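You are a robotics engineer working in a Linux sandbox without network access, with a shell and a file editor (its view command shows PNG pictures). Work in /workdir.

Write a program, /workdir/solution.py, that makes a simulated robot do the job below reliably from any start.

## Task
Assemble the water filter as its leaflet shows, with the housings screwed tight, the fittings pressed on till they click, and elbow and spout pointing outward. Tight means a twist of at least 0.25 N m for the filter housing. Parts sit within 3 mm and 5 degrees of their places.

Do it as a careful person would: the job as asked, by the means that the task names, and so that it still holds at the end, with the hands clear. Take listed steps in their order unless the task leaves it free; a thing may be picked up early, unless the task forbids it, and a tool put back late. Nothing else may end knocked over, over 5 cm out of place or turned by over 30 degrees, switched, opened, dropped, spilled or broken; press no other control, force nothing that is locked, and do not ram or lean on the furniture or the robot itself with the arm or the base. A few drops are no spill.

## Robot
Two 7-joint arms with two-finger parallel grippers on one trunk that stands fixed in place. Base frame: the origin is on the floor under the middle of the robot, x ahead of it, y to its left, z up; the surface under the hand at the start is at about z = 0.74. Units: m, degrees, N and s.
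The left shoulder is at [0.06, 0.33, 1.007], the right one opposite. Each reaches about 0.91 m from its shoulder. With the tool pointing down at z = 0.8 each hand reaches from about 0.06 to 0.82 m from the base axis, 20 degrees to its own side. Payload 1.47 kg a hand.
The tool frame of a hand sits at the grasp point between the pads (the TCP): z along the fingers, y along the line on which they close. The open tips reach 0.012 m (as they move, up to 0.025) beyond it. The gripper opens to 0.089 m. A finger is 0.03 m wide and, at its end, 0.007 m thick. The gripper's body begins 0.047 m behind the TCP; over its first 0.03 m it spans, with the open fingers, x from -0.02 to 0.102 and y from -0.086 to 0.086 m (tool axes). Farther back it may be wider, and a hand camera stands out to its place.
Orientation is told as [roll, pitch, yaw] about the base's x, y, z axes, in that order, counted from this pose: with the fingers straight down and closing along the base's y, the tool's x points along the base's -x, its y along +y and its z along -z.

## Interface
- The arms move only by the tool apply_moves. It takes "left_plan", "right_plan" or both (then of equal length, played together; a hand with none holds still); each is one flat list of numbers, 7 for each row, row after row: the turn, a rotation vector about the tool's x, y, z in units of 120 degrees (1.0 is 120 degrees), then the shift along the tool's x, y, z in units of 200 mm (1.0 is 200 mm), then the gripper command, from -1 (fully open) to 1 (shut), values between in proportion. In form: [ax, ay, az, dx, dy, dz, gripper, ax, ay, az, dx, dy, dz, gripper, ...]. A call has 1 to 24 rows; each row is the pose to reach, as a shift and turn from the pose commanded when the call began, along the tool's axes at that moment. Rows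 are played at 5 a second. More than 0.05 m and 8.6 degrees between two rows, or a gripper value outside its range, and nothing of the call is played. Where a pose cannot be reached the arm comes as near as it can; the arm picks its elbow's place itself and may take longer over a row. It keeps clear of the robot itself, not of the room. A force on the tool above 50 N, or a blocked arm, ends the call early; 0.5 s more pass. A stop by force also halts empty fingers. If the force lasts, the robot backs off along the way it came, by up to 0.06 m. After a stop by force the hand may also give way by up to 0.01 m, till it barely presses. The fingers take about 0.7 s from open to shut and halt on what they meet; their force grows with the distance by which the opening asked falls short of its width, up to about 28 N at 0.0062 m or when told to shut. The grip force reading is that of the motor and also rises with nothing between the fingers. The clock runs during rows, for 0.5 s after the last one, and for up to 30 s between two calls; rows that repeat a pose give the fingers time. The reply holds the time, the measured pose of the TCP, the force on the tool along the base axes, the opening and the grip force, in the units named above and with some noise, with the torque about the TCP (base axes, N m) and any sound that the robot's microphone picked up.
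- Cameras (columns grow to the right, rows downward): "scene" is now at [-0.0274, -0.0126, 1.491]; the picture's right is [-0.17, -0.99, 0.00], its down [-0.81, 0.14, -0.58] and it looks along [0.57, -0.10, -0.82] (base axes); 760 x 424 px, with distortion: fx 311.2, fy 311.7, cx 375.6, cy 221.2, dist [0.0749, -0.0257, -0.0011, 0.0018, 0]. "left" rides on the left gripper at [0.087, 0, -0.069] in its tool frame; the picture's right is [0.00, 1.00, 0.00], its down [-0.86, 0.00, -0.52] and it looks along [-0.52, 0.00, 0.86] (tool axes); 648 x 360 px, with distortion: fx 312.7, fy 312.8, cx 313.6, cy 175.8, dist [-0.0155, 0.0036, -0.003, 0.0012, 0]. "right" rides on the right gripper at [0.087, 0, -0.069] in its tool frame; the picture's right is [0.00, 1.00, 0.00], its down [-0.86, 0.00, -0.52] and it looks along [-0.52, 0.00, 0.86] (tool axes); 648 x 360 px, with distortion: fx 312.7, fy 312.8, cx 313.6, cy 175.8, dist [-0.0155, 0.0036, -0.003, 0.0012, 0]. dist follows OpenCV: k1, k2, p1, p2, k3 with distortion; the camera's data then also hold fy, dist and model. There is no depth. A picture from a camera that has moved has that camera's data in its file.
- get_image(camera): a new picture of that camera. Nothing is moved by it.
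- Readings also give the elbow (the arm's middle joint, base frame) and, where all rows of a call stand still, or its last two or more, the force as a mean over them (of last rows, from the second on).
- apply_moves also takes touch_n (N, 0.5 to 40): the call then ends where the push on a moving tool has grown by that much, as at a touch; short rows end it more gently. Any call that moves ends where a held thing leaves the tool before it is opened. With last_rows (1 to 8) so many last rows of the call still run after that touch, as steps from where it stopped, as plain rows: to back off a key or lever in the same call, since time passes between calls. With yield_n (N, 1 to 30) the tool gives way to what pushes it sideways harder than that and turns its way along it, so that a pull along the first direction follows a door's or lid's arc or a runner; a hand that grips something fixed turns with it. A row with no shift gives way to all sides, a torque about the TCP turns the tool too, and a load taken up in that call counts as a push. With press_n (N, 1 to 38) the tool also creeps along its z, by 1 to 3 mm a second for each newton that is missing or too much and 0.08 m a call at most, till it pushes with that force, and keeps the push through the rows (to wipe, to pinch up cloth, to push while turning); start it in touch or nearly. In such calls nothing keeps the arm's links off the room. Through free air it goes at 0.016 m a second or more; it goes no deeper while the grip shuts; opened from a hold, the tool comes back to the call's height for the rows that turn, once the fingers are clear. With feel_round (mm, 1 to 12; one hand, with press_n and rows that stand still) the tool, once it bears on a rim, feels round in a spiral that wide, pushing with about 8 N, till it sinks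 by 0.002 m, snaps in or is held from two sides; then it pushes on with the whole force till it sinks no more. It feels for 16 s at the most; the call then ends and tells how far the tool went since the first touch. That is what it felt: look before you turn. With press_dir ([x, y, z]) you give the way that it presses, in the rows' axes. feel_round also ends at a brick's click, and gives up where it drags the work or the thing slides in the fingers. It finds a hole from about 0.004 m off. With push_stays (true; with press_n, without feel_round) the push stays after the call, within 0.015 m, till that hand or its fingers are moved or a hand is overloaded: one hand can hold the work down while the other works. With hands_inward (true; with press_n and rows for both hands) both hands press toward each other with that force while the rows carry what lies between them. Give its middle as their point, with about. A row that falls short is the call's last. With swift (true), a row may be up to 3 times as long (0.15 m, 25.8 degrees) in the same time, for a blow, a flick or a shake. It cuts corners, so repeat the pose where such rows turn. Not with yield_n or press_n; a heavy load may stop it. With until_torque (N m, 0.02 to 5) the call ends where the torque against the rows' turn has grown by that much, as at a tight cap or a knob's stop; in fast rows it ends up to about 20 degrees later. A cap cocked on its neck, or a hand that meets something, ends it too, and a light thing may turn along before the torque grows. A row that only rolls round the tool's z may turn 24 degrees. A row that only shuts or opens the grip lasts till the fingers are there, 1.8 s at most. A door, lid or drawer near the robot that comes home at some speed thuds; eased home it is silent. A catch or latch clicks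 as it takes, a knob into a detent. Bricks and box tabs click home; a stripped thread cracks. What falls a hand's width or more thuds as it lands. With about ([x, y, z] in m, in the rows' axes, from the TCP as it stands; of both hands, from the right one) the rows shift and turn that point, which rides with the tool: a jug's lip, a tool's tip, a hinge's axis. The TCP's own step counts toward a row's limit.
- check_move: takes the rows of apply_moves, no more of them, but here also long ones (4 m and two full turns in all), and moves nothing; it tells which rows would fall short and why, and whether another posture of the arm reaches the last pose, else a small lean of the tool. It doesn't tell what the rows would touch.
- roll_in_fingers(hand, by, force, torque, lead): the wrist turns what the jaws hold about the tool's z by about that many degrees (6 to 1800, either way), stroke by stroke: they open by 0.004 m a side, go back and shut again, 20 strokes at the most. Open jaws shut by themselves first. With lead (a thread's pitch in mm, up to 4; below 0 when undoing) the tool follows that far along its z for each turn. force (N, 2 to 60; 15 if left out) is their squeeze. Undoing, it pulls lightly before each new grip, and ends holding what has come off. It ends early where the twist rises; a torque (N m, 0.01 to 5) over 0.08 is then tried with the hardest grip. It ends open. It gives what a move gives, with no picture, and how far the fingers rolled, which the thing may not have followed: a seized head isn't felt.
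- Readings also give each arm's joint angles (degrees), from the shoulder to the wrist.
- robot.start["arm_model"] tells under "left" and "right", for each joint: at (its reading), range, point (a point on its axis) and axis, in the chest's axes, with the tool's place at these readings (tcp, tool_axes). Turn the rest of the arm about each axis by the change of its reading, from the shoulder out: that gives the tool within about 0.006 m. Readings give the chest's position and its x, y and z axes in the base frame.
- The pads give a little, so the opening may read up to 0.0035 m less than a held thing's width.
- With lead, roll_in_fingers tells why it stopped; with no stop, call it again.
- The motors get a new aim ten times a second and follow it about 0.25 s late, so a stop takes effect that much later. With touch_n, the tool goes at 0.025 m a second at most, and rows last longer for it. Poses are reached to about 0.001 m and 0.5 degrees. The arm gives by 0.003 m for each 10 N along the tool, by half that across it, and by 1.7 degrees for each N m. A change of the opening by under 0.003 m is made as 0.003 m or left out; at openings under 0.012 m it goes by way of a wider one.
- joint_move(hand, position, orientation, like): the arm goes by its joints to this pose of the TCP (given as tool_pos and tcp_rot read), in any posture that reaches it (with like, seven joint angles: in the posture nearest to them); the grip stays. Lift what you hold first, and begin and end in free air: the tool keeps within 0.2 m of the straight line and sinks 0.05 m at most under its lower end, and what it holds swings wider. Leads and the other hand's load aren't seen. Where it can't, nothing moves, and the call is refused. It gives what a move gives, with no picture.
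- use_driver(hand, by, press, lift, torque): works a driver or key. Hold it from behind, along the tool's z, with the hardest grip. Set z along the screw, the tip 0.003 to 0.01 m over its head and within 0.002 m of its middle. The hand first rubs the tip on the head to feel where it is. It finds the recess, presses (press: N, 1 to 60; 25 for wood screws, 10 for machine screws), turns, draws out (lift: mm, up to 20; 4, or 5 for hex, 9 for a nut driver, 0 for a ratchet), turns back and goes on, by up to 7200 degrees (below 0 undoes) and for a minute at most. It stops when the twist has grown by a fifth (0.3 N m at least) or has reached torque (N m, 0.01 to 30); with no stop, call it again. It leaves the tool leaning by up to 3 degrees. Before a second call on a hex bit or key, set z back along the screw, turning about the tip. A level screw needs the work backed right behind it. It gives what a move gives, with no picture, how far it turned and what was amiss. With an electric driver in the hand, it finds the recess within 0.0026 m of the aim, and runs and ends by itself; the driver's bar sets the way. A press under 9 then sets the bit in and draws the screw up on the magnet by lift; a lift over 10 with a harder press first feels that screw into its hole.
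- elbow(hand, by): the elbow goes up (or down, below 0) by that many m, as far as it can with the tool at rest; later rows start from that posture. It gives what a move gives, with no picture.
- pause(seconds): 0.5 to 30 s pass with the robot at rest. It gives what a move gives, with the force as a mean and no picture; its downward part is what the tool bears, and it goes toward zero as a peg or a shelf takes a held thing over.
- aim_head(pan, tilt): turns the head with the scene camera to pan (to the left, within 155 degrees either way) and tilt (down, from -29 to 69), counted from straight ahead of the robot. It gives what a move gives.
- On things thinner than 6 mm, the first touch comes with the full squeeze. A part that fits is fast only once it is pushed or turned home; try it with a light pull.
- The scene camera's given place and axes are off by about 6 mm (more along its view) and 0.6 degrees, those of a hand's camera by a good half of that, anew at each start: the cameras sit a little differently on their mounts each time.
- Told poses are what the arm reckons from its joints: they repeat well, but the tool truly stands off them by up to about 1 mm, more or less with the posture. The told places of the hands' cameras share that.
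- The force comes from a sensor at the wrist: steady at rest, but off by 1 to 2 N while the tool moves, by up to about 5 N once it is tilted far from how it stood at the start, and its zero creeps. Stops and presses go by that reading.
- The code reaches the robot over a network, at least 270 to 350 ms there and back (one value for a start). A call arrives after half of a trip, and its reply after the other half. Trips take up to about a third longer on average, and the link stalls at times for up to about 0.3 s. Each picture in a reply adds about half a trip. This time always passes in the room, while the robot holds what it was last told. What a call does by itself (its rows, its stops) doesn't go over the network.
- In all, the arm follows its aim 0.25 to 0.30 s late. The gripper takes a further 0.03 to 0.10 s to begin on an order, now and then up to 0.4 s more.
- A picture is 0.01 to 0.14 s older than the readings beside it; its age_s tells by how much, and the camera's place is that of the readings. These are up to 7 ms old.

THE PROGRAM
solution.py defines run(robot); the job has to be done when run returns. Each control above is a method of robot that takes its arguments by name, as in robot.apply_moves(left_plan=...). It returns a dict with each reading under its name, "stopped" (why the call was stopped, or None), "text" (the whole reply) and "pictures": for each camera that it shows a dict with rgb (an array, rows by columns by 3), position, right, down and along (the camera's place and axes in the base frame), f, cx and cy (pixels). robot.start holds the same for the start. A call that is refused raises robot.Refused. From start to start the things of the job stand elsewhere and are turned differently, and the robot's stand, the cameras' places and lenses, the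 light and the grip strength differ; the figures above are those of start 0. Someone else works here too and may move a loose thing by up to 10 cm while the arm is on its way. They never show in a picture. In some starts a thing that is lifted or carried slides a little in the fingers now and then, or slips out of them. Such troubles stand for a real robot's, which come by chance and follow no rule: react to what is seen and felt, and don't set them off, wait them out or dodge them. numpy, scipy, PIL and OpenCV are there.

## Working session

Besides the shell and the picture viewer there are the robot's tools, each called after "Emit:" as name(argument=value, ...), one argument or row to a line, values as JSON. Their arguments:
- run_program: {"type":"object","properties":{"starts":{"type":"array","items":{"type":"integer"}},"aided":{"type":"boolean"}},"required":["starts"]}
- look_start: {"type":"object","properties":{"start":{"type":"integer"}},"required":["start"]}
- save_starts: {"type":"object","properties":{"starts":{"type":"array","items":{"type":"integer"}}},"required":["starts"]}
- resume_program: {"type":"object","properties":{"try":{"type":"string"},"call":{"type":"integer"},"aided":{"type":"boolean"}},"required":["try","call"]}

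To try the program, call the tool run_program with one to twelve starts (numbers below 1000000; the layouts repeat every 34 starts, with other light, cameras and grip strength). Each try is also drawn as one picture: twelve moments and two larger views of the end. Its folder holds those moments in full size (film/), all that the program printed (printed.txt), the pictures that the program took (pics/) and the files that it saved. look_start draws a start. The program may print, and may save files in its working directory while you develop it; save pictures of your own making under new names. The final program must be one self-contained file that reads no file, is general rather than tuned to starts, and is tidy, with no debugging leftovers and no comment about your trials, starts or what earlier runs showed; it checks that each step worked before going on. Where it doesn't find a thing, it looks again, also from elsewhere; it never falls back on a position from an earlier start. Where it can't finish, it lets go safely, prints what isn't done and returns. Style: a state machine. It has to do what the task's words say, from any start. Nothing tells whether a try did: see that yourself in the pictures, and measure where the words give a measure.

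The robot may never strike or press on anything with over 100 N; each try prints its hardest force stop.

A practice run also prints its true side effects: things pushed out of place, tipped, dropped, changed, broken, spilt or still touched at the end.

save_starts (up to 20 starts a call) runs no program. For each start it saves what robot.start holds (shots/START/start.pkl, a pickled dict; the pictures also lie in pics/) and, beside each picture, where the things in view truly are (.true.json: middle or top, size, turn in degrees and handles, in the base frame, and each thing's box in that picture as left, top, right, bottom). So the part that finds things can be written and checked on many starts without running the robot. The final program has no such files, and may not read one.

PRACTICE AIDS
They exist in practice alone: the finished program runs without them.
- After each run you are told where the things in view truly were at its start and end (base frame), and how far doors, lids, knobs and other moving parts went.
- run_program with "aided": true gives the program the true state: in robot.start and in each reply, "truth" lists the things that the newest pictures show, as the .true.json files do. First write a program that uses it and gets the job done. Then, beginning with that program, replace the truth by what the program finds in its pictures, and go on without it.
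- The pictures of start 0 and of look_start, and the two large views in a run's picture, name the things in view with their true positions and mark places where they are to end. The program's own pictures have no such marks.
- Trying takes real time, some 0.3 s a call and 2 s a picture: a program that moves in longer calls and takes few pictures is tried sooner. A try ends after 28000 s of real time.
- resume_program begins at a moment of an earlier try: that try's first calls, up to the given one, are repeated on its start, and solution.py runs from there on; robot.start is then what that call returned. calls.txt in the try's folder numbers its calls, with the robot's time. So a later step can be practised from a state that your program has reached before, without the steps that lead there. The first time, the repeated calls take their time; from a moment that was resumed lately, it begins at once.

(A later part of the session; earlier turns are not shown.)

```bash
cd /workdir; cat src/70_arm*; sed -n 1,200p src/80_job*
```

```text
# --------------------------------------------------------------------------------------------
# Driving the robot
# --------------------------------------------------------------------------------------------

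class Mishap(Exception):
    """Something did not go as planned."""


def difference(a, b):
    """The distance and the angle between two poses."""
    return norm(a[:3, 3] - b[:3, 3]), norm(rotation_vector(a @ inverse(b)))


def within(a, b, distance, angle):
    return np.all(np.less(difference(a, b), (distance, angle)))


class Arm:
    """One arm with its gripper and its camera, and their latest readings."""

    def __init__(self, robot, side):
        self.robot, self.side, self.sign, self.other = robot, side, 1 if side == "left" else -1, None
        self.chain, self.camera = Chain(robot.start, side), Camera(robot.start["pictures"][side])
        self.parked = self.posture(shift(270, self.sign * 370, 1130) @ turn(Z, -self.sign * 70) @ TOOL_DOWN)
        self.opening, self.clicked = FULL_OPENING, False
        self.read(robot.start)

    def posture(self, tool):
        return self.chain.solve(tool[None])[0][0]

    def read(self, reply):
        def reading(name):
            return np.array(reply.get(f"{self.side}_{name}", reply[f"{self.side}_contact_force"]), float)

        rotation = Rotation.from_euler("xyz", reading("tcp_rot"), degrees=True).as_matrix()
        self.pose = frame(rotation, 1000 * reading("tool_pos")) @ TOOL_DOWN
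        self.joints, self.width = reading("joint angles"), 1000 * float(reading("grip_width"))
        self.force, self.torque = reading("mean force"), reading("wrist_torque")
        self.stopped = reply.get("stopped")
        self.clicked |= any(line.startswith("heard") and ("snap" in line or "click" in line)
                            for line in reply.get("text", "").splitlines())

    def call(self, control, **arguments):
        """Runs a control of the robot.  A stop that was not asked for is a mishap."""
        self.read(getattr(self.robot, control)(**arguments))
        if self.stopped and any(sign in self.stopped for sign in ("left the tool", "blocked", "its limit")):
            raise Mishap(self.stopped.split(": ")[-1].split(";")[0])

    def rest(self, seconds=0.5):
        self.call("pause", seconds=seconds)

    def look(self):
        self.rest()
        view = View(self.camera, self.robot.get_image(camera=self.side)["pictures"][self.side], self.width)
        if self.camera.wood is not None:
            view.weigh_colours()
        return view

    def follow(self, poses, **options):
        """Plays rows through some tool poses.  False if it was stopped on the way."""
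        origin = self.pose
        for first in range(0, len(poses), 24):
            steps = inverse(origin) @ np.array(poses[first:first + 24])
            grip = np.full(len(steps), np.clip(1 - 2 * self.opening / FULL_OPENING, -1, 1))
            rows = np.c_[rotation_vector(steps) / 120, steps[:, :3, 3] / 200, grip]
            self.call("apply_moves", **{f"{self.side}_plan": rows.ravel().tolist()}, **options)
            if self.stopped:
                return False
            origin = origin @ steps[-1]
        return True

    def move(self, goal):
        count = int(1 + np.max(np.divide(difference(goal, self.pose), (15, 5))))
        self.follow(blend(self.pose, goal, np.arange(1, count + 1) / count))

    def feel(self, goal, force, pace=5.0):
        """Goes straight to a pose and slows down before it.  False if it met something first."""
        length = max(difference(goal, self.pose)[0], 0.1)
        left = np.r_[np.arange(0, 8, 1.6), np.arange(8, length, pace)]
        return self.follow(blend(self.pose, goal, 1 - left[left < length][::-1] / length), touch_n=force)

    def push_down(self, force, rows, **options):
        self.follow([self.pose] * rows, press_n=force, press_dir=(-self.pose[2, :3]).tolist(), **options)

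    def unload(self, idle_force):
        """Gives way until the hand bears no more than it does in free air."""
        for _ in range(3):
            if norm(self.force - idle_force) > 4:
                self.follow([frame(origin=0.3 * (self.force - idle_force)) @ self.pose] * 2)

    def set_opening(self, opening):
        if opening != self.opening:
            self.opening = opening
            self.follow([self.pose])

    def swing_to(self, joints):
        """Goes to a posture along a straight line of the joints."""
        way = self.chain.forward(np.linspace(self.joints, joints, 2 + int(np.abs(joints - self.joints).max() / 2)))[0]
        orientation = Rotation.from_matrix((way[-1] @ TOOL_DOWN)[:3, :3]).as_euler("xyz", degrees=True)
        try:
            self.call("joint_move", hand=self.side, position=(way[-1, :3, 3] / 1000).tolist(),
                      orientation=orientation.tolist(), like=joints.tolist())
        except self.robot.Refused:
            self.follow(way[1:])


# --------------------------------------------------------------------------------------------
# The state machine
# --------------------------------------------------------------------------------------------

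# For the left arm: the point looked at, the camera's distance, its azimuth and its lean.
OVERVIEWS = [((600, 380), 470, 30, 36), ((570, 370), 440, 82, 33), ((440, 300), 440, 180, 33),
             ((590, 160), 440, -90, 33), ((700, 90), 440, -60, 27)]
MOST_MISHAPS, MOST_VIEWS = 40, 24
SCREW_OPENING, SNUG, TIGHT, TIGHT_ENOUGH = 68.0, 0.15, 0.45, 0.33


class Job:
    """Each state is a method that does one thing, checks it, and returns the next state.

    survey -> decide -> reach -> grasp -> carry -> align -> insert (-> press) -> release -> check
                 |  ^-------------------------------------------------------------------------'
                 |-> hunt, screw or replan, and back
                 '-> finish
    A mishap in any state leads through `recover` back to `decide`.
    """

    def __init__(self, robot):
        self.robot, self.arms = robot, [Arm(robot, side) for side in ("left", "right")]
        self.arms[0].other, self.arms[1].other = self.arms[::-1]
        self.views = [View(arm.camera, robot.start["pictures"][arm.side], arm.width) for arm in self.arms]
        self.scene = self.foreman = self.task = None
        self.arm, self.way_out = self.arms[0], None  # the arm at work, and where it can draw back to
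        self.in_hand, self.held_width, self.idle_force = None, 0.0, np.zeros(3)
        self.seated, self.secured = {}, set()  # the part of each step; those screwed or clicked on
        self.searched, self.rounds, self.mishaps = defaultdict(list), Counter(), 0

    def run(self, state):
        while state:
            try:
                state = state()
            except (Mishap, self.robot.Refused) as mishap:
                self.mishaps += 1
                print(f"While in '{state.__name__}': {mishap}")
                state = self.recover if self.mishaps < MOST_MISHAPS + 10 else None
        self.report()

    # ---- Helpers

    def is_seated(self, step):
        return step in self.seated and self.seated[step] in self.scene.mounted

    def is_done(self, step):
        return self.is_seated(step) and (step.kind not in ("housing", *FITTINGS) or self.seated[step] in self.secured)

    def open_steps(self):
        """The steps of the earliest stage that is not complete."""
        steps = [step for step in STEPS if not self.is_done(step)]
        return [step for step in steps if step.stage == steps[0].stage]

    def travel(self, arm, joints):
        """Takes an arm to a posture by a free way, with the other arm parked."""
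        if np.abs(arm.other.joints - arm.other.parked).max() > 25 and joints is not arm.parked:
            self.travel(arm.other, arm.other.parked)
        self.arm, self.way_out = arm, None
        spheres = hand_balls(round(arm.width))
        if self.scene.held and arm is self.task.arm:
            spheres = np.vstack([spheres, load_balls(self.scene.held.kind, self.in_hand)])
        planner = Planner(self.scene, arm)
        route = next((route for room in (35, 20, 8) if (route := planner.route(joints, spheres, room)) is not None), None)
        if route is None:
            raise Mishap(f"the {arm.side} arm has no free way")
        for posture in route:
            arm.swing_to(posture)

    def lose(self, body):
        self.scene.lose(body)
        self.searched[body.kind], self.views = [], []

    def next_lookout(self, kind):
        """The next place at which to look for a missing thing: the hints, then all over the table."""
        middle, searched = self.scene.base.centre if self.scene.all_of("base") else (550, 0), self.searched[kind]
        sweep = grid((440, 660), middle[1] + np.arange(-480, 481, 240), [TABLE + 20])
        sweep = sweep[np.argsort(norm(sweep - searched[0]))] if searched else sweep
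        places = [(hint, 70) for hint in self.scene.hints.get(kind, []) if len(searched) < 12] + [(place, 120) for place in sweep]
        return next((place for place, apart in places if all(norm((place - other)[:2]) > apart for other in searched)), None)

    def tool_at(self, height):
        """The tool pose that holds the part at a height over its goal."""
        return raised(self.task.goal, height) @ inverse(self.in_hand)

    def height(self):
        """How far the held part is over its goal."""
        return (self.arm.pose @ self.in_hand - self.task.goal)[2] @ (*self.task.body.middle, 1)

    def mind_grip(self):
        if self.arm.width < self.held_width - 4:
            raise Mishap(f"the {self.task.body.kind} slipped out of the fingers")

    # ---- Finding things

    def survey(self):
        """Looks over the table with both hand cameras and builds the model of it."""
        for arm in self.arms:
            arm.other.swing_to(arm.other.parked)
            for (x, y), distance, azimuth, lean in OVERVIEWS:
                arm.swing_to(arm.posture(looking_at((x, arm.sign * y, TABLE), distance, arm.sign * azimuth, lean)))
                self.views.append(arm.look())
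        cameras = [arm.camera for arm in self.arms]
        calibrate(cameras, self.views)
        for camera in cameras:
            find_wood(camera, self.views)
        for view in self.views:
            view.weigh_colours()
        self.scene = Scene(find_table(self.views))
        self.foreman = Foreman(self.scene, self.arms)
        self.scene.take_stock(self.views, [*FURNISHINGS, *TWO_ENDED])
        refine_mounts(cameras, self.views, [body for body in self.scene.bodies if body.kind != "leaflet"])
        self.scene.take_stock(self.views)
        return self.decide

    def hunt(self):
        """Looks for a missing thing at one more place, from several sides."""
        kind, target = next((kind, place) for kind in self.scene.missing() if (place := self.next_lookout(kind)) is not None)
        self.searched[kind].append(target)
        arms = [self.task.arm.other] if self.scene.held else sorted(self.arms, key=lambda arm: span(arm, target))
        for _ in range(3):
            eyes = [view.eye for view in self.views if norm(view.eye - target) < 480]
            for arm in arms:
                move = Planner(self.scene, arm).best_view(target, 420 if kind in FURNISHINGS else 330, eyes)
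                if np.isfinite(move.cost):
                    self.travel(arm, move.joints)
                    self.views = [*self.views[1 - MOST_VIEWS:], arm.look()]
                    break
        if self.views:
            self.scene.take_stock(self.views)
        return self.decide

    # ---- Choosing

    def adopt(self, step):
        """Counts a part as seated if it is seen at the seat of a step."""
        seat = self.foreman.seat(step)
        for body in self.scene.loose():
            if body.kind == step.kind and step.kind not in FITTINGS:
                offset, lean = body.centre - point_of(seat, body.middle), tilt(body.pose)
                sunk = THREAD_DEPTH * (step.kind == "housing")
                if norm(offset[:2]) < 3 and -3 - sunk < offset[2] < 2.5 and min(lean, 180 - lean if step.kind in TWO_ENDED else lean) < 4:
                    self.scene.mount(body, raised(step.seat, np.clip(offset[2], -sunk, 0)))
                    self.seated[step] = body
                    return

    def decide(self):
        """Chooses what to do next."""
        if self.mishaps >= MOST_MISHAPS:
            return self.give_up
        if any(self.next_lookout(kind) is not None for kind in self.scene.missing()):
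            return self.hunt
        if not self.scene.all_of("base"):
            return self.give_up
        if self.scene.held:
            return self.replan
        for step in self.open_steps():
            if not self.is_seated(step):
                self.adopt(step)
        steps = self.open_steps()
        if any(map(self.is_seated, steps)):
            return self.screw
        for step in sorted(steps, key=lambda step: -min(span(arm, self.foreman.seat(step)[:3, 3]) for arm in self.arms)):
            self.task = self.foreman.task_for(step)
            if self.task:
                return self.reach
        for kind in {step.kind for step in steps}.intersection(self.scene.missing()):
            if self.rounds[kind] < 2:
                self.rounds[kind] += 1
                self.searched[kind] = []
                return self.hunt
        return self.give_up if steps else self.finish

    def replan(self):
        """Chooses anew how to place the held part."""
        grasp = self.task.plan.grasp._replace(tool=inverse(self.in_hand))
        task = self.foreman.task_with(self.task.arm, self.task.step, grasp)
        if task is None:
            return self.give_up
        self.task = task
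        return self.carry

    # ---- Moving a part

    def reach(self):
        """Brings the hand over the part and makes sure that all is still as planned."""
        arm, body, plan = self.task.arm, self.task.body, self.task.plan
        arm.set_opening(plan.grasp.opening)
        self.travel(arm, plan.pick.joints)
        view, before = arm.look(), body.pose
        gone = [other for other in self.scene.vanished(view) if other is not body]
        gone += [] if self.scene.confirm(body, view) else [body]
        for other in gone:
            self.lose(other)
        if gone or not within(body.pose, before, 4, 5):
            raise Mishap(f"things near the {body.kind} are not where they were")
        self.task.plan = plan._replace(pick=plan.pick._replace(tool=body.pose @ inverse(before) @ plan.pick.tool))
        return self.grasp
```

```bash
cd /workdir; sed -n 200,420p src/80_job*; cat dev/wrap.py dev/build.sh dev/lg.py
```

```text
        return self.grasp

    def grasp(self):
        """Closes the fingers on the part and lifts it."""
        arm, body, plan = self.task.arm, self.task.body, self.task.plan
        self.way_out, self.views = backed(plan.pick.tool, HOVER), []
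        self.foreman.barred.append(plan.pick.tool)
        arm.move(self.way_out)
        if not arm.feel(plan.pick.tool, 5):
            if not within(arm.pose, plan.pick.tool, 3, 3):
                raise Mishap(f"the hand met something on its way to the {body.kind}")
            arm.move(backed(arm.pose, 1))
        arm.set_opening(0)
        if abs(arm.width - plan.grasp.width) > 3.5:
            width = arm.width
            arm.set_opening(plan.grasp.opening)
            raise Mishap(f"the fingers closed to {width:.0f} mm on the {body.kind}")
        offset = (inverse(arm.pose) @ plan.pick.tool)[:3, 3] * (1, 0, 1)
        self.scene.held, self.held_width = body, arm.width
        self.in_hand, self.way_out = frame(origin=offset) @ inverse(plan.grasp.tool), raised(arm.pose, LIFT)
        if not arm.feel(self.way_out, 20):
            raise Mishap(f"the {body.kind} does not lift freely")
        self.mind_grip()
        self.foreman.barred.pop()
        return self.carry

    def carry(self):
        self.travel(self.task.arm, self.task.plan.place.joints)
        self.mind_grip()
        return self.align

    def sight(self):
        """Looks at the held part and at its seat.  False if the seat is not there."""
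        arm, task, scene = self.arm, self.task, self.scene
        view = arm.look()
        self.mind_grip()
        task.body.pose = arm.pose @ self.in_hand
        if not scene.sight_held(view, arm.pose @ shift(z=tip_depth(arm.width) - 8)):
            raise Mishap(f"the {task.body.kind} is not seen in the fingers as it was taken")
        self.in_hand = inverse(arm.pose) @ task.body.pose
        if task.step:
            base = scene.sight_base(view, task.step.seat, task.body)
            if base is None:
                self.lose(scene.base)
                raise Mishap("the base is not where it was")
            task.goal = base @ task.seat

    def align(self):
        """Lowers the part stop by stop, and by sight brings it exactly over its seat."""
        arm, task = self.arm, self.task
        self.way_out = arm.pose
        task.seat = inverse(self.scene.base.pose) @ task.goal
        for number, height in enumerate(task.stops):
            if number and not arm.feel(self.tool_at(height), 5):
                raise Mishap(f"the {task.body.kind} met something over its seat")
            for _ in range(3):
                self.sight()
                if not within(self.tool_at(height), arm.pose, 12, 10):
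                    raise Mishap(f"the {task.body.kind} has shifted in the fingers")
                settled = within(self.tool_at(height), arm.pose, 2.5, 2)
                arm.move(self.tool_at(height))
                if settled:
                    break
        return self.insert

    def insert(self):
        """Lowers the part until it bears, and feels for the way in if that is too soon."""
        arm, task = self.arm, self.task
        arm.rest()
        self.idle_force, arm.clicked = arm.force, False
        if arm.feel(self.tool_at(-3), 4, 1.6 if task.step else 5):
            arm.feel(self.tool_at(-9), 4)
        if self.height() > task.slack + 4 and task.step and task.body.kind != "ring":
            arm.push_down(10, 4, feel_round=4)
        self.mind_grip()
        if self.height() > task.slack + (4 if task.step else 8):
            raise Mishap(f"the {task.body.kind} stops {self.height():.0f} mm over its place")
        return self.press if task.step and task.body.kind in FITTINGS else self.release

    def press(self):
        """Presses a fitting on until it clicks.  With no click heard, a light pull tells."""
        arm = self.arm
        for force in (18, 26, 34):
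            if not arm.clicked:
                arm.push_down(force, 10)
        if not arm.clicked:
            arm.unload(self.idle_force)
            if arm.feel(raised(arm.pose, 6), 5):
                raise Mishap(f"the {self.task.body.kind} did not click on")
        self.secured.add(self.task.body)
        return self.release

    def release(self):
        """Lets go and draws back."""
        arm, task = self.arm, self.task
        arm.unload(self.idle_force)
        self.scene.held, task.body.pose = None, task.goal
        task.body.freedom = FLAT if abs(task.goal[2, 2]) > 0.99 else FREE
        if task.step:
            self.scene.mount(task.body, task.step.seat)
            self.seated[task.step] = task.body
        arm.set_opening(round(task.plan.grasp.width + LET_GO))
        self.way_out = backed(arm.pose, HOVER)
        arm.move(self.way_out)
        return self.check if task.step else self.decide

    def check(self):
        """Looks whether the part sits at its seat."""
        body, view = self.task.body, self.arm.look()
        self.way_out = None
        self.scene.sight_base(view, self.task.step.seat, body)
        seat, body.freedom = body.pose, FREE
        if not (self.scene.confirm(body, view) and within(body.pose, seat, 4, 5)) and body not in self.secured:
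            self.lose(body)
            raise Mishap(f"the {body.kind} is not seen at its seat")
        self.scene.mount(body, self.task.step.seat)
        return self.decide

    # ---- Screwing a housing tight

    def screw(self):
        """Turns a housing clockwise, stroke by stroke, until it resists with enough twist."""
        step = next(filter(self.is_seated, self.open_steps()))
        housing, self.views = self.seated[step], []
        strokes, arm = min(((Planner(self.scene, arm).best_strokes(housing), arm) for arm in self.arms
                            if span(arm, housing.centre) < 860), key=lambda pair: pair[0].cost, default=(NO_MOVE, None))
        if not np.isfinite(strokes.cost):
            return self.give_up
        start = inverse(housing.pose) @ strokes.tool
        start[:3, :3] = strokes.tool[:3, :3]
        start[:3, 3] = strokes.tool[:3, 3] - housing.pose[:3, 3]
        arm.set_opening(SCREW_OPENING)
        self.travel(arm, arm.chain.descend(backed(strokes.tool, 40)[None], strokes.joints)[0][0])
        if self.scene.sight_base(arm.look(), step.seat) is None:
            self.lose(self.scene.base)
            raise Mishap("the base is not where it was")
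        axis, turned, snug = frame(origin=housing.pose[:3, 3]), 0.0, False
        self.way_out = backed(axis @ start, 40)
        arm.move(self.way_out)
        if not arm.feel(axis @ start, 5) and not within(arm.pose, axis @ start, 3, 3):
            raise Mishap("the hand met something on its way to the housing")
        while housing not in self.secured:
            if turned > 2.2 * 360 * THREAD_DEPTH / THREAD_PITCH:
                self.lose(housing)
                raise Mishap("the housing turns without getting tight")
            arm.set_opening(0)
            if abs(arm.width - 56) > 3.5:
                arm.set_opening(SCREW_OPENING)
                self.lose(housing)
                raise Mishap("the housing is not between the fingers")
            before, idle_torque = arm.pose, arm.torque[2]
            angles = np.arange(2, min(strokes.angle, 48) + 1, 2) if snug else np.arange(7.5, strokes.angle + 1, 7.5)
            room = max(0, axis[2, 3] - TABLE - step.seat[2, 3] + THREAD_DEPTH)
            screwing = shift(z=-np.minimum(THREAD_PITCH * angles / 360, room)) @ turn(Z, -angles)
            resisted = not arm.follow(axis @ screwing @ inverse(axis) @ before, until_torque=TIGHT if snug else SNUG)
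            if snug and (resisted or arm.torque[2] - idle_torque > TIGHT_ENOUGH):
                self.secured.add(housing)
            motion, snug = arm.pose @ inverse(before), resisted
            angle = -heading(motion @ turn(Z, 90)) + 90
            turned += angle
            band = point_of(motion, point_of(axis, (0, 0, 105)))
            axis = shift(*band[:2], axis[2, 3] - min(THREAD_PITCH * angle / 360, room))
            arm.set_opening(SCREW_OPENING)
            if housing not in self.secured:
                arm.follow(axis @ turn(Z, np.linspace(-angle, 0, 2 + int(angle / 8))[1:]) @ start)
        self.scene.mount(housing, raised(step.seat, -THREAD_DEPTH))
        self.way_out = backed(arm.pose, 40)
        arm.move(self.way_out)
        self.scene.sight_base(arm.look(), step.seat)
        return self.decide

    # ---- Trouble, and the end

    def recover(self):
        """Gets the hand into free air after a mishap, and notes if it has lost its part."""
        arm, held = self.arm, self.scene and self.scene.held
        arm.rest(1.5)
        if held and arm is self.task.arm and arm.width < self.held_width - 4:
            self.scene.held, held.pose = None, arm.pose @ self.in_hand
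            self.lose(held)
            self.scene.hints[held.kind] = [np.r_[held.centre[:2], TABLE + 30]]
        if self.way_out is not None:
            way_out, self.way_out = self.way_out, None
            arm.move(way_out)
        return self.decide if self.scene else self.survey

    def give_up(self):
        """Sets a held part down gently where it is, and lets go."""
        if self.scene.held:
            arm, self.scene.held = self.task.arm, None
            arm.feel(raised(arm.pose, TABLE - arm.pose[2, 3]), 4)
            arm.set_opening(min(FULL_OPENING, arm.width + LET_GO))
            arm.move(backed(arm.pose, HOVER))
        return self.finish

    def finish(self):
        """Takes both hands clear of the work."""
        for arm in (self.arm, self.arm.other):
            if np.abs(arm.joints - arm.parked).max() > 25:
                self.travel(arm, arm.parked)

    def report(self):
        undone = [f"{step.kind} (stage {step.stage})" for step in STEPS if not self.is_done(step)]
        print("Not done: " + ", ".join(undone) if undone else "The filter is assembled.")


def run(robot):
    job = Job(robot)
    job.run(job.survey)


# ======== development wrapper (not part of the final program) ========
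import pickle, time, io, os, sys, traceback, base64, zlib
np.set_printoptions(precision=1, suppress=True, linewidth=200)
DEV = dict(calls=0, t=0.0, log=[], snaps=[], pics=0, truth=None)
class Spy:
    def __init__(s, robot): s.r = robot; s.start = robot.start; s.Refused = robot.Refused; s.note('start', {}, robot.start)
    def note(s, n, kw, r):
        DEV['t'] = r.get('time_s', DEV['t'])
        if r.get('truth') is not None and n == 'get_image': DEV['truth'] = r['truth']
        q = dict(r)
        if q.get('pictures'): q['pictures'] = {k: dict(p, rgb=cv2.imencode('.png', np.ascontiguousarray(p['rgb']), [cv2.IMWRITE_PNG_COMPRESSION, 1])[1]) for k, p in q['pictures'].items() if k != 'scene'}
        DEV['log'].append((n, kw, q))
        extra = [l[:150] for l in r.get('text', '').split('\n') if n not in ('get_image', 'start') and not l.startswith(('left_', 'right_', 'chest', 'head', 'time', 'left joints', 'right joints', 'stops so', 'truth', 'hardest'))]
        if extra: print('     !', DEV['calls'], n, {k: v for k, v in kw.items() if 'plan' not in k and k not in ('like', 'position', 'orientation', 'press_dir')}, [e.split('; the commanded')[0] for e in extra])
    def __getattr__(s, n):
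        f = getattr(s.r, n)
        def g(**kw):
            try: r = f(**kw)
            except s.Refused as e:
                DEV['log'].append((n, kw, str(e))); print('     ! REFUSED', n, e); raise
            DEV['calls'] += 1; s.note(n, kw, r); return r
        return g
class _P(pickle.Pickler):
    def persistent_id(s, o):
        if isinstance(o, Spy): return ('robot',)
        if isinstance(o, View): return ('view', o.number, o.side, o.opening, o.camera)
        if isinstance(o, Step): return ('step', STEPS.index(o))
        if isinstance(o, Body): return None
        if isinstance(o, np.ndarray) and o.size > 200:
            for k, v in SKINS.items():
                if o is v: return ('skin', k)
            if o.shape == (360, 648): return ('none',)
        if isinstance(o, list):
            for k, v in SHAPES.items():
                if o is v: return ('shape', k)
        if isinstance(o, type) and o.__module__ == Job.__module__ and o.__name__ in globals(): return ('class', o.__name__)
def snap(job):
    b = io.BytesIO(); _P(b, 2).dump(job); return b.getvalue()
def unsnap(data, robot, log=None):
    class U(pickle.Unpickler):
        def persistent_load(s, p):
            if p[0] == 'robot': return robot
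            if p[0] == 'view': return ('VIEW',) + tuple(p[1:])
            if p[0] == 'step': return STEPS[p[1]]
            if p[0] == 'skin': return SKINS[p[1]]
            if p[0] == 'shape': return SHAPES[p[1]]
            if p[0] == 'class': return globals()[p[1]]
    job = U(io.BytesIO(data)).load()
    pics = job.lenses
    for arm in job.arms: arm.camera.maps = Camera(dict(pics[arm.side], rgb=np.zeros((360, 648, 3), np.uint8))).maps
    views, job.views = job.views, []
    if log is not None:
        for _, number, side, opening, camera in views:
            p = dict(log[number][2]['pictures'][side]); p['rgb'] = cv2.imdecode(p['rgb'], 1)
            v = View(camera, p, opening); v.number, v.side = number, side
            if camera.wood is not None: v.weigh_colours()
            job.views.append(v)
    return job
def _patch(owner, name):
    def deco(w):
        old = getattr(owner, name) if owner else globals()[name]
        @functools.wraps(old)
        def new(*a, **k): return w(old, *a, **k)
        setattr(owner, name, new) if owner else globals().__setitem__(name, new)
    return deco
@_patch(Arm, 'look')
def _(old, arm):
    v = old(arm); v.number, v.side = len(DEV['log']) - 1, arm.side; return v
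def _state(name):
    @_patch(Job, name)
    def _(old, job):
        DEV['snaps'].append((name, DEV['calls'], len(DEV['log']), snap(job))); t = time.process_time()
        a, k = job.arm, job.task
        if name in ('reach', 'carry') and (name == 'reach' or k.plan.pick is None):
            print('== %s %s %s cost %.1f lean %s/%.0f w%.0f at %s tilt %.0f' % (k.arm.side, k.body.kind, 'step %d' % STEPS.index(k.step) if k.step else 'ASIDE %s tilt %.0f' % (k.goal[:3, 3], tilt(k.goal)), k.plan.cost,
                  '%.0f' % (180 - tilt(k.plan.pick.tool)) if k.plan.pick else '-', 180 - tilt(k.plan.place.tool), k.plan.grasp.width, k.body.centre, tilt(k.body.pose)))
        extra = ''
        if name in ('press', 'release'): extra = 'height %.1f F %s' % (job.height(), a.force - job.idle_force)
        if name in ('carry', 'release'): extra += ' w %.1f' % a.width
        if name in ('hunt', 'give_up'): extra = 'missing %s' % job.scene.missing()
        print('%6.0f s call %d snap %d %s %s' % (DEV['t'], DEV['calls'], len(DEV['snaps']) - 1, name, extra))
        try: return old(job)
        finally:
            if time.process_time() - t > 6: print('     cpu %.0f s' % (time.process_time() - t))
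for _n in 'survey hunt decide replan reach grasp carry align insert press release check screw recover give_up finish'.split(): _state(_n)
LAST = {}
@_patch(None, 'fit_edges')
def _(old, body, *a, **k):
    before, c = body.pose, body.centre; s = old(body, *a, **k); LAST.update(support=s, before=before, after=body.pose, shift=body.centre - c); return s
@_patch(None, 'sighting')
def _(old, *a, **k):
    o = old(*a, **k); LAST['match'] = o.match; return o
def _true(body):
    names = {'base': 'base', 'knob': 'knob', 'gauge': 'gauge'}
    c = [t for t in DEV['truth'] or [] if body.kind in t['name'] and 'centre' in t and not (body.kind != 'plug' and 'plug' in t['name'])]
    if not c: return ''
    t = min(c, key=lambda t: norm(1000 * np.array(t['centre']) - body.centre))
    return 'truth-est %s tilt %s/%.0f' % (1000 * np.array(t['centre']) - body.centre, t['tilt'], tilt(body.pose))
@_patch(Scene, 'confirm')
def _(old, scene, body, view):
    r = old(scene, body, view)
    print('     confirm', body.kind, r, 'sup %.2f match %.2f' % (LAST['support'], LAST['match']), LAST['shift'], rotation_vector(LAST['after'] @ inverse(LAST['before'])), _true(body)); return r
@_patch(Scene, 'sight_base')
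def _(old, scene, view, seat, *but):
    r = old(scene, view, seat, *but)
    print('     base sup %.2f' % LAST['support'], ((LAST['after'] - LAST['before']) @ seat)[:3, 3], np.round(rotation_vector(LAST['after'] @ inverse(LAST['before'])), 2).tolist()); return r
@_patch(Scene, 'sight_held')
def _(old, scene, view, grip):
    r = old(scene, view, grip); R = grip[:3, :3]
    print('     held sup %.2f' % LAST['support'], 'tool', LAST['shift'] @ R, rotation_vector(LAST['after'] @ inverse(LAST['before'])) @ R, 'log', view.number, _true(scene.held)); return r
@_patch(Scene, 'find')
def _(old, scene, kind, views):
    r = old(scene, kind, views)
    if not r or DEV['snaps'][-1][0] != 'survey': print('     find', kind, r, scene.bodies[-1].centre if r else scene.hints[kind], _true(scene.bodies[-1]) if r else '')
    return r
@_patch(Arm, 'follow')
def _(old, arm, poses, **o):
    p = arm.pose; r = old(arm, poses, **o)
    if 'until_torque' in o or 'press_n' in o: print('     %s' % {k: v for k, v in o.items() if k != 'press_dir'}, 'turned %.0f' % (90 - heading(arm.pose @ inverse(p) @ turn(Z, 90))), 'moved', arm.pose[:3, 3] - p[:3, 3], 'F', arm.force, 'Tz %.2f' % arm.torque[2], 'w %.1f' % arm.width)
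    return r
@_patch(Planner, 'route')
def _(old, planner, goal, spheres, room):
    r = old(planner, goal, spheres, room)
    if r is None or len(r) > 1: print('     route room', room, None if r is None else len(r))
    return r
def run(robot):
    t0 = time.time(); spy = Spy(robot)
    try:
        if 'RESUME' in globals():
            name, data = RESUME; job = unsnap(zlib.decompress(base64.b64decode(data)), spy); DEV['calls'] = RESUME_CALL
            for arm in job.arms:
                if arm.side + '_tcp_rot' in robot.start: arm.read(robot.start)
        else:
            name, job = 'survey', Job(spy)
            job.lenses = {k: {a: b for a, b in p.items() if a != 'rgb'} for k, p in robot.start['pictures'].items()}
            for v, a in zip(job.views, job.arms): v.number, v.side = 0, a.side
        if 'TWEAK' in globals(): TWEAK(job)
        job.run(getattr(job, name))
    except Exception: traceback.print_exc(file=sys.stdout)
    finally:
        pickle.dump(DEV, open('dev.pkl', 'wb')); print('real %.0f s, sim %.0f s' % (time.time() - t0, DEV['t']), DEV['log'][-1][2].get('hardest press of base, trunk or arm so far') if isinstance(DEV['log'][-1][2], dict) else '')
#!/bin/bash
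# build.sh [final | extra files...]
cd /workdir
if [ "$1" = final ]; then cat src/[0-9]*.py > solution.py; else cat src/[0-9]*.py dev/wrap.py "$@" > solution.py; fi
python -c "compile(open('solution.py').read(),'solution.py','exec')" && wc -l solution.py
# helpers to look into a run's dev.pkl
exec(open('/workdir/dev/load.py').read())
_w=open('/workdir/dev/wrap.py').read()
exec(_w[:_w.index('def _patch')])
class FakeRobot:
    class Refused(Exception): pass
    def __init__(s,start): s.start=start
def rundir(r): return sorted(glob.glob('/workdir/runs/*%s*'%r))[-1]
def getrun(r): return pickle.load(open(rundir(r)+'/dev.pkl','rb'))
def callmap(D):
    out=[];c=0
    for i,(n,kw,q) in enumerate(D['log']):
        if isinstance(q,dict) and n!='start': c+=1
        out.append(c)
    return out
def show(D,a,b,side=None):
    cm=callmap(D)
    for i,(n,kw,q) in enumerate(D['log']):
        if a<=cm[i]<=b:
            if not isinstance(q,dict): print(cm[i],n,'REFUSED',q); continue
            s=side or kw.get('hand') or kw.get('camera') or ('left' if 'left_plan' in kw else 'right' if 'right_plan' in kw else last); last=s
            if n=='get_image': print(cm[i],'image log',i); continue
            rows=np.reshape(kw[s+'_plan'],(-1,7)) if s+'_plan' in kw else None
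            print(cm[i],n[:5],'%.0fs'%q['time_s'],s[0],'' if rows is None else '%dr d%s g%.2f'%(len(rows),rows[-1,3:6]*200,rows[-1,6]),{k:v for k,v in kw.items() if k in('touch_n','press_n','until_torque')} or '',np.array(q[s+'_tool_pos'])*1000,np.array(q[s+'_tcp_rot']),'F',np.array(q[s+'_contact_force']),'w%.1f gf%.0f'%(1000*q[s+'_grip_width'],q[s+'_grasp_force']),(q.get('stopped') or '')[-30:])
def pic(D,i):
    p=list(D['log'][i][2]['pictures'].values())[0]; return cv2.imdecode(p['rgb'],1)
def picat(D,c):
    cm=callmap(D); return [i for i in range(len(cm)) if cm[i]>=c and D['log'][i][0]=='get_image'][0]
def job_at(D,k,views=False):
    return unsnap(D['snaps'][k][3],FakeRobot(D['log'][0][2]),D['log'] if views else None)
def view_at(D,job,i):
    side,p=list(D['log'][i][2]['pictures'].items())[0]; p=dict(p,rgb=cv2.imdecode(p['rgb'],1)); arm=[a for a in job.arms if a.side==side][0]
    q=D['log'][i-1][2]; v=View(arm.camera,p,1000*q[side+'_grip_width']); v.weigh_colours(); return v
```

```bash
cd /workdir; cat dev/t3.py; ls runs; ls dev
```

```text
# offline feasibility on the surveyed layouts
exec(open('/workdir/dev/load.py').read())
class FakeRobot:
    def __init__(s,start): s.start=start
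def load(f):
    s=pickle.load(open(f,'rb'))['start']; d=pickle.load(open(f[:-4]+'_ref.pkl','rb'))
    sc=Scene(d['table']); sc.bodies=[Body(k,p,freedom=fr) for k,p,fr in d['bodies']]
    arms=[Arm(FakeRobot(s),k) for k in ('left','right')]; arms[0].other,arms[1].other=arms[::-1]
    for a in arms: a.joints=a.parked
    return sc,arms
def diag(sc,arms,F,st):
    seat=F.seat(st); print('  DIAG',st.kind,'seat',seat[:3,3],[int(span(a,seat[:3,3])) for a in arms])
    G=grasps_of(st.kind)
    for a in arms:
        P=Planner(sc,a); d={}
        for g in G[::2][::max(1,len(G)//300)]:
            m=P.best_place(None,g,F.seat_goals(st),st.stops[0]-st.slack,a.joints)
            if np.isfinite(m.cost): k=(int(g.width),int(round(180-tilt(m.tool)))); d[k]=min(d.get(k,99),float(round(m.cost,1)))
        print('     place',a.side,d)
    for b in sc.loose():
      if b.kind==st.kind:
        print('    body',b.centre,'tilt %.0f'%tilt(b.pose),'covered',F.is_covered(b),[int(span(a,b.centre)) for a in arms],'near',[(o.kind,int(o.gap(b.centre))) for o in sc.bodies if o is not b and o.gap(b.centre)<70])
        sp=np.eye(4)[None] if b.kind in SIDED else turn(Z,np.degrees(np.arctan2(b.pose[2,1],b.pose[2,0]))+np.arange(0,360,30))
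        GG=G[::max(1,len(G)//400)|1]; T=(b.pose@sp)[None]@np.array([g.tool for g in GG])[:,None]; I=np.argwhere((T[...,2,2]<-0.4)&(np.abs(T[...,2,1])<0.55))
        for a in arms:
            c,j=Planner(sc,a).rate_picks(b,T[I[:,0],I[:,1]],np.array([GG[i].width for i in I[:,0]]),np.array([GG[i].opening for i in I[:,0]])); d={}
            for (i,_),cc in zip(I,c):
                if np.isfinite(cc): k=(int(GG[i].width),int(round(180-tilt(GG[i].tool)))); d[k]=min(d.get(k,99),float(round(cc,1)))
            print('      pick',a.side,d)
def dry(sc,arms):
    F=Foreman(sc,arms); out=[]; todo=list(STEPS)
    def go(a,q,load=None):
        if np.abs(a.other.joints-a.other.parked).max()>25 and q is not a.parked: go(a.other,a.other.parked)
        sp=hand_balls(40) if load is None else np.vstack([hand_balls(40),load])
        for room in (35,20,8):
            r=Planner(sc,a).route(q,sp,room)
            if r is not None: break
        if r is None: out.append('NOROUTE')
        elif room<35: out.append('room%d'%room)
        elif len(r)>1: out.append('+'*(len(r)-1))
        a.joints=q
    while todo:
        t=time.time()
        st=max([s for s in todo if s.stage==todo[0].stage],key=lambda s:min(span(a,F.seat(s)[:3,3]) for a in arms))
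        k=F.task_for(st)
        if not k:
            if os.environ.get('DIAG'): diag(sc,arms,F,st)
            out.append(st.kind[:4]+':XXX'); todo.remove(st); b=[b for b in sc.loose() if b.kind==st.kind][0]; sc.mount(b,st.seat); continue
        p=k.plan; txt='%s%s:%s%.1f/%d/%d'%('' if k.step else '>>',k.body.kind[:4],k.arm.side[0],p.cost,180-tilt(p.pick.tool),180-tilt(p.place.tool))
        dt=time.time()-t
        go(k.arm,p.pick.joints); k.arm.joints=k.arm.chain.descend(raised(p.pick.tool,LIFT)[None],p.pick.joints)[0][0]
        sc.held=k.body; go(k.arm,p.place.joints,load_balls(k.body.kind,inverse(p.grasp.tool))); sc.held=None
        k.arm.joints=k.arm.chain.descend(backed(p.place.tool,HOVER)[None],p.place.joints)[0][0]
        k.body.pose=k.goal
        if k.step:
            sc.mount(k.body,st.seat); todo.remove(st)
            if st.kind=='housing':
                s=min((Planner(sc,a).best_strokes(k.body) for a in arms),key=lambda s:s.cost)
                txt+='[%.1f/%d/%d]'%(s.cost,180-tilt(s.tool),s.angle) if s.angle else '[XXX]'
        else: txt+='^%d'%tilt(k.goal)
        out.append(txt+('(%.0fs)'%dt if dt>4 else ''))
    return out
if __name__=='__main__' and sys.argv[0].endswith('t3.py'):
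  for f in surveys()[int(sys.argv[1])::2]:
    if len(sys.argv)>2 and str(sid(f)) not in sys.argv[2:]: continue
    sc,arms=load(f); t0=time.time()
    print(sid(f),' '.join(dry(sc,arms)),'%.0fs'%(time.time()-t0),flush=True)
002_start1
004_start0
005_start0
006_start31
007_start31
008_start31
008_start65
009_start65
010_start31
011_start31
012_start31
013_start31
014_start65
015_start34
015_start35
015_start36
015_start37
015_start38
015_start39
015_start40
015_start41
015_start42
015_start43
015_start44
015_start45
016_start31
016_start34
016_start38
016_start43
017_start31
018_start31
019_start31
019_start65
019_start99
ba.py
ba2.py
build.sh
cam.py
colours.pkl
colours.py
dump.py
e1.py
e10.py
e11.py
e2.py
e3.py
e4.py
e5.py
e6.py
e7.py
e8.py
e9.py
eng0.py
kin.py
lg.py
lib0.py
lib1.py
lib2.py
load.py
m1.py
m2.py
m3.py
m4.py
mk.sh
mont.py
ortho.py
ref.py
shapefit.py
sheet.py
src_v1
survey_prog.py
t1.py
t1.sh
t2.py
t3.py
truth.py
vs.pkl
vs0.pkl
wrap.py
```

```bash
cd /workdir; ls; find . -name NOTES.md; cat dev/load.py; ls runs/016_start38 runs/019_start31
```

```text
NOTES.md
dev
pics
runs
shots
solution.py
src
start0
view
./NOTES.md
import glob,pickle,time,os,sys
import numpy as np
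np.set_printoptions(precision=1,suppress=True,linewidth=170)
for _f in sorted(glob.glob('/workdir/src/[0-9]*.py')): exec(compile(open(_f).read(),_f,'exec'))
KIND={'filter base':'base','sealing ring':'ring','sediment cartridge':'sediment','carbon cartridge':'carbon','resin cartridge':'resin','cartridge plug':'plug','filter housing':'housing','inlet elbow':'elbow','pressure gauge':'gauge','flow knob':'knob','filter spout':'spout'}
def surveys(): return sorted(glob.glob('/workdir/runs/*/survey.pkl'),key=lambda f:int(f.split('start')[1].split('/')[0]))
def sid(f): return int(f.split('start')[1].split('/')[0])
def load_survey(f,cal=True):
    d=pickle.load(open(f,'rb')); s=d['start']
    cams={k:Camera(s['pictures'][k]) for k in ('left','right')}
    views=[View(cams[k],s['pictures'][k],1000*s[k+'_grip_width']) for k in cams]
    views+=[View(cams[k],p['pictures'][k],1000*r[k+'_grip_width']) for k,r,p in d['views']]
    if cal:
        c=f[:-4]+'_cal.pkl'
        if not os.path.exists(c): calibrate(list(cams.values()),views); pickle.dump({k:v.errors for k,v in cams.items()},open(c,'wb'))
        for k,m in pickle.load(open(c,'rb')).items(): cams[k].errors=m
    return s,cams,views
def truth_bodies(truth):
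    out=[]
    for t in truth:
        k=KIND.get(t['name'])
        if not k: continue
        b=Body(k,np.eye(4)); R=turn(Z,t['yaw'])@turn(Y,t['tilt'] if t['tilt']>8 else 0)
        b.pose=frame(origin=1000*np.array(t['centre']))@R@frame(origin=-b.middle); b.t=t; out.append(b)
    return out
def save_img(imgs,cols,name='/workdir/view/a.png',scale=1):
    imgs=[cv2.resize(np.ascontiguousarray(i),None,fx=scale,fy=scale,interpolation=cv2.INTER_AREA if scale<1 else cv2.INTER_LINEAR) if scale!=1 else i for i in imgs]
    h=max(i.shape[0] for i in imgs); w=max(i.shape[1] for i in imgs); rows=-(-len(imgs)//cols); M=np.zeros((rows*h,cols*w,3),np.uint8)
    for n,i in enumerate(imgs):
        if i.ndim==2: i=np.dstack([i]*3)
        M[n//cols*h:n//cols*h+i.shape[0],n%cols*w:n%cols*w+i.shape[1]]=np.clip(i,0,255)
    cv2.imwrite(name,M[:,:,::-1])
def prep(f):
    s,cams,views=load_survey(f)
    for c in cams.values(): find_wood(c,views)
    for v in views: v.weigh_colours()
    return s,cams,views
def draw(view,bodies,img=None,sc=1):
    img=cv2.resize(view.rgb,None,fx=sc,fy=sc,interpolation=cv2.INTER_CUBIC) if img is None else img
    for b in bodies:
        eye=point_of(inverse(b.pose),view.eye)
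        P=moved(b.pose,np.vstack([outline(s,eye,3)[0] for s in b.solids]))
        keep=~b.hides(view.eye,P)&~view.fingers.hides(view.eye,P)
        for u in (view.project(P[keep])+0.5)*sc-0.5:
            if abs(u).max()<5000: cv2.circle(img,(int(round(u[0])),int(round(u[1]))),1 if sc>2 else 0,(255,0,255),-1)
    return img
def crops(views,centre,reach,bodies=(),n=6,size=160):
    c=[]
    for v in views:
        u=v.project(centre[None])[0]
        if v.shows(u,5) and not v.fingers.hides(v.eye,centre[None])[0]: c.append((norm(centre-v.eye),v,u))
    out=[]
    for d,v,u in sorted(c,key=lambda c:c[0])[:n]:
        k=size/(2.4*reach*312/d); M=np.array([[k,0,size/2-k*u[0]],[0,k,size/2-k*u[1]]])
        im=cv2.warpAffine(v.rgb,M,(size,size),flags=cv2.INTER_CUBIC)
        for b in bodies:
            eye=point_of(inverse(b.pose),v.eye); P=moved(b.pose,np.vstack([outline(s,eye,b.reach/7)[0] for s in b.solids])); P=P[~b.hides(v.eye,P)]
            for w in v.project(P)*k+M[:,2]:
                if abs(w).max()<5000: cv2.circle(im,(int(round(w[0])),int(round(w[1]))),1,(255,0,255),-1)
        out.append(im)
    return out+[np.zeros((size,size,3),np.uint8)]*(n-len(out))
runs/016_start38:
calls.txt
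dev.pkl
film
film.png
pics
printed.txt
solution.py

runs/019_start31:
calls.txt
dev.pkl
film
film.png
pics
printed.txt
r0_0.png
r0_1.png
r0_2.png
r0_3.png
r1_0.png
r1_1.png
r1_2.png
r1_3.png
r2_0.png
r2_1.png
r2_2.png
r2_3.png
solution.py
```

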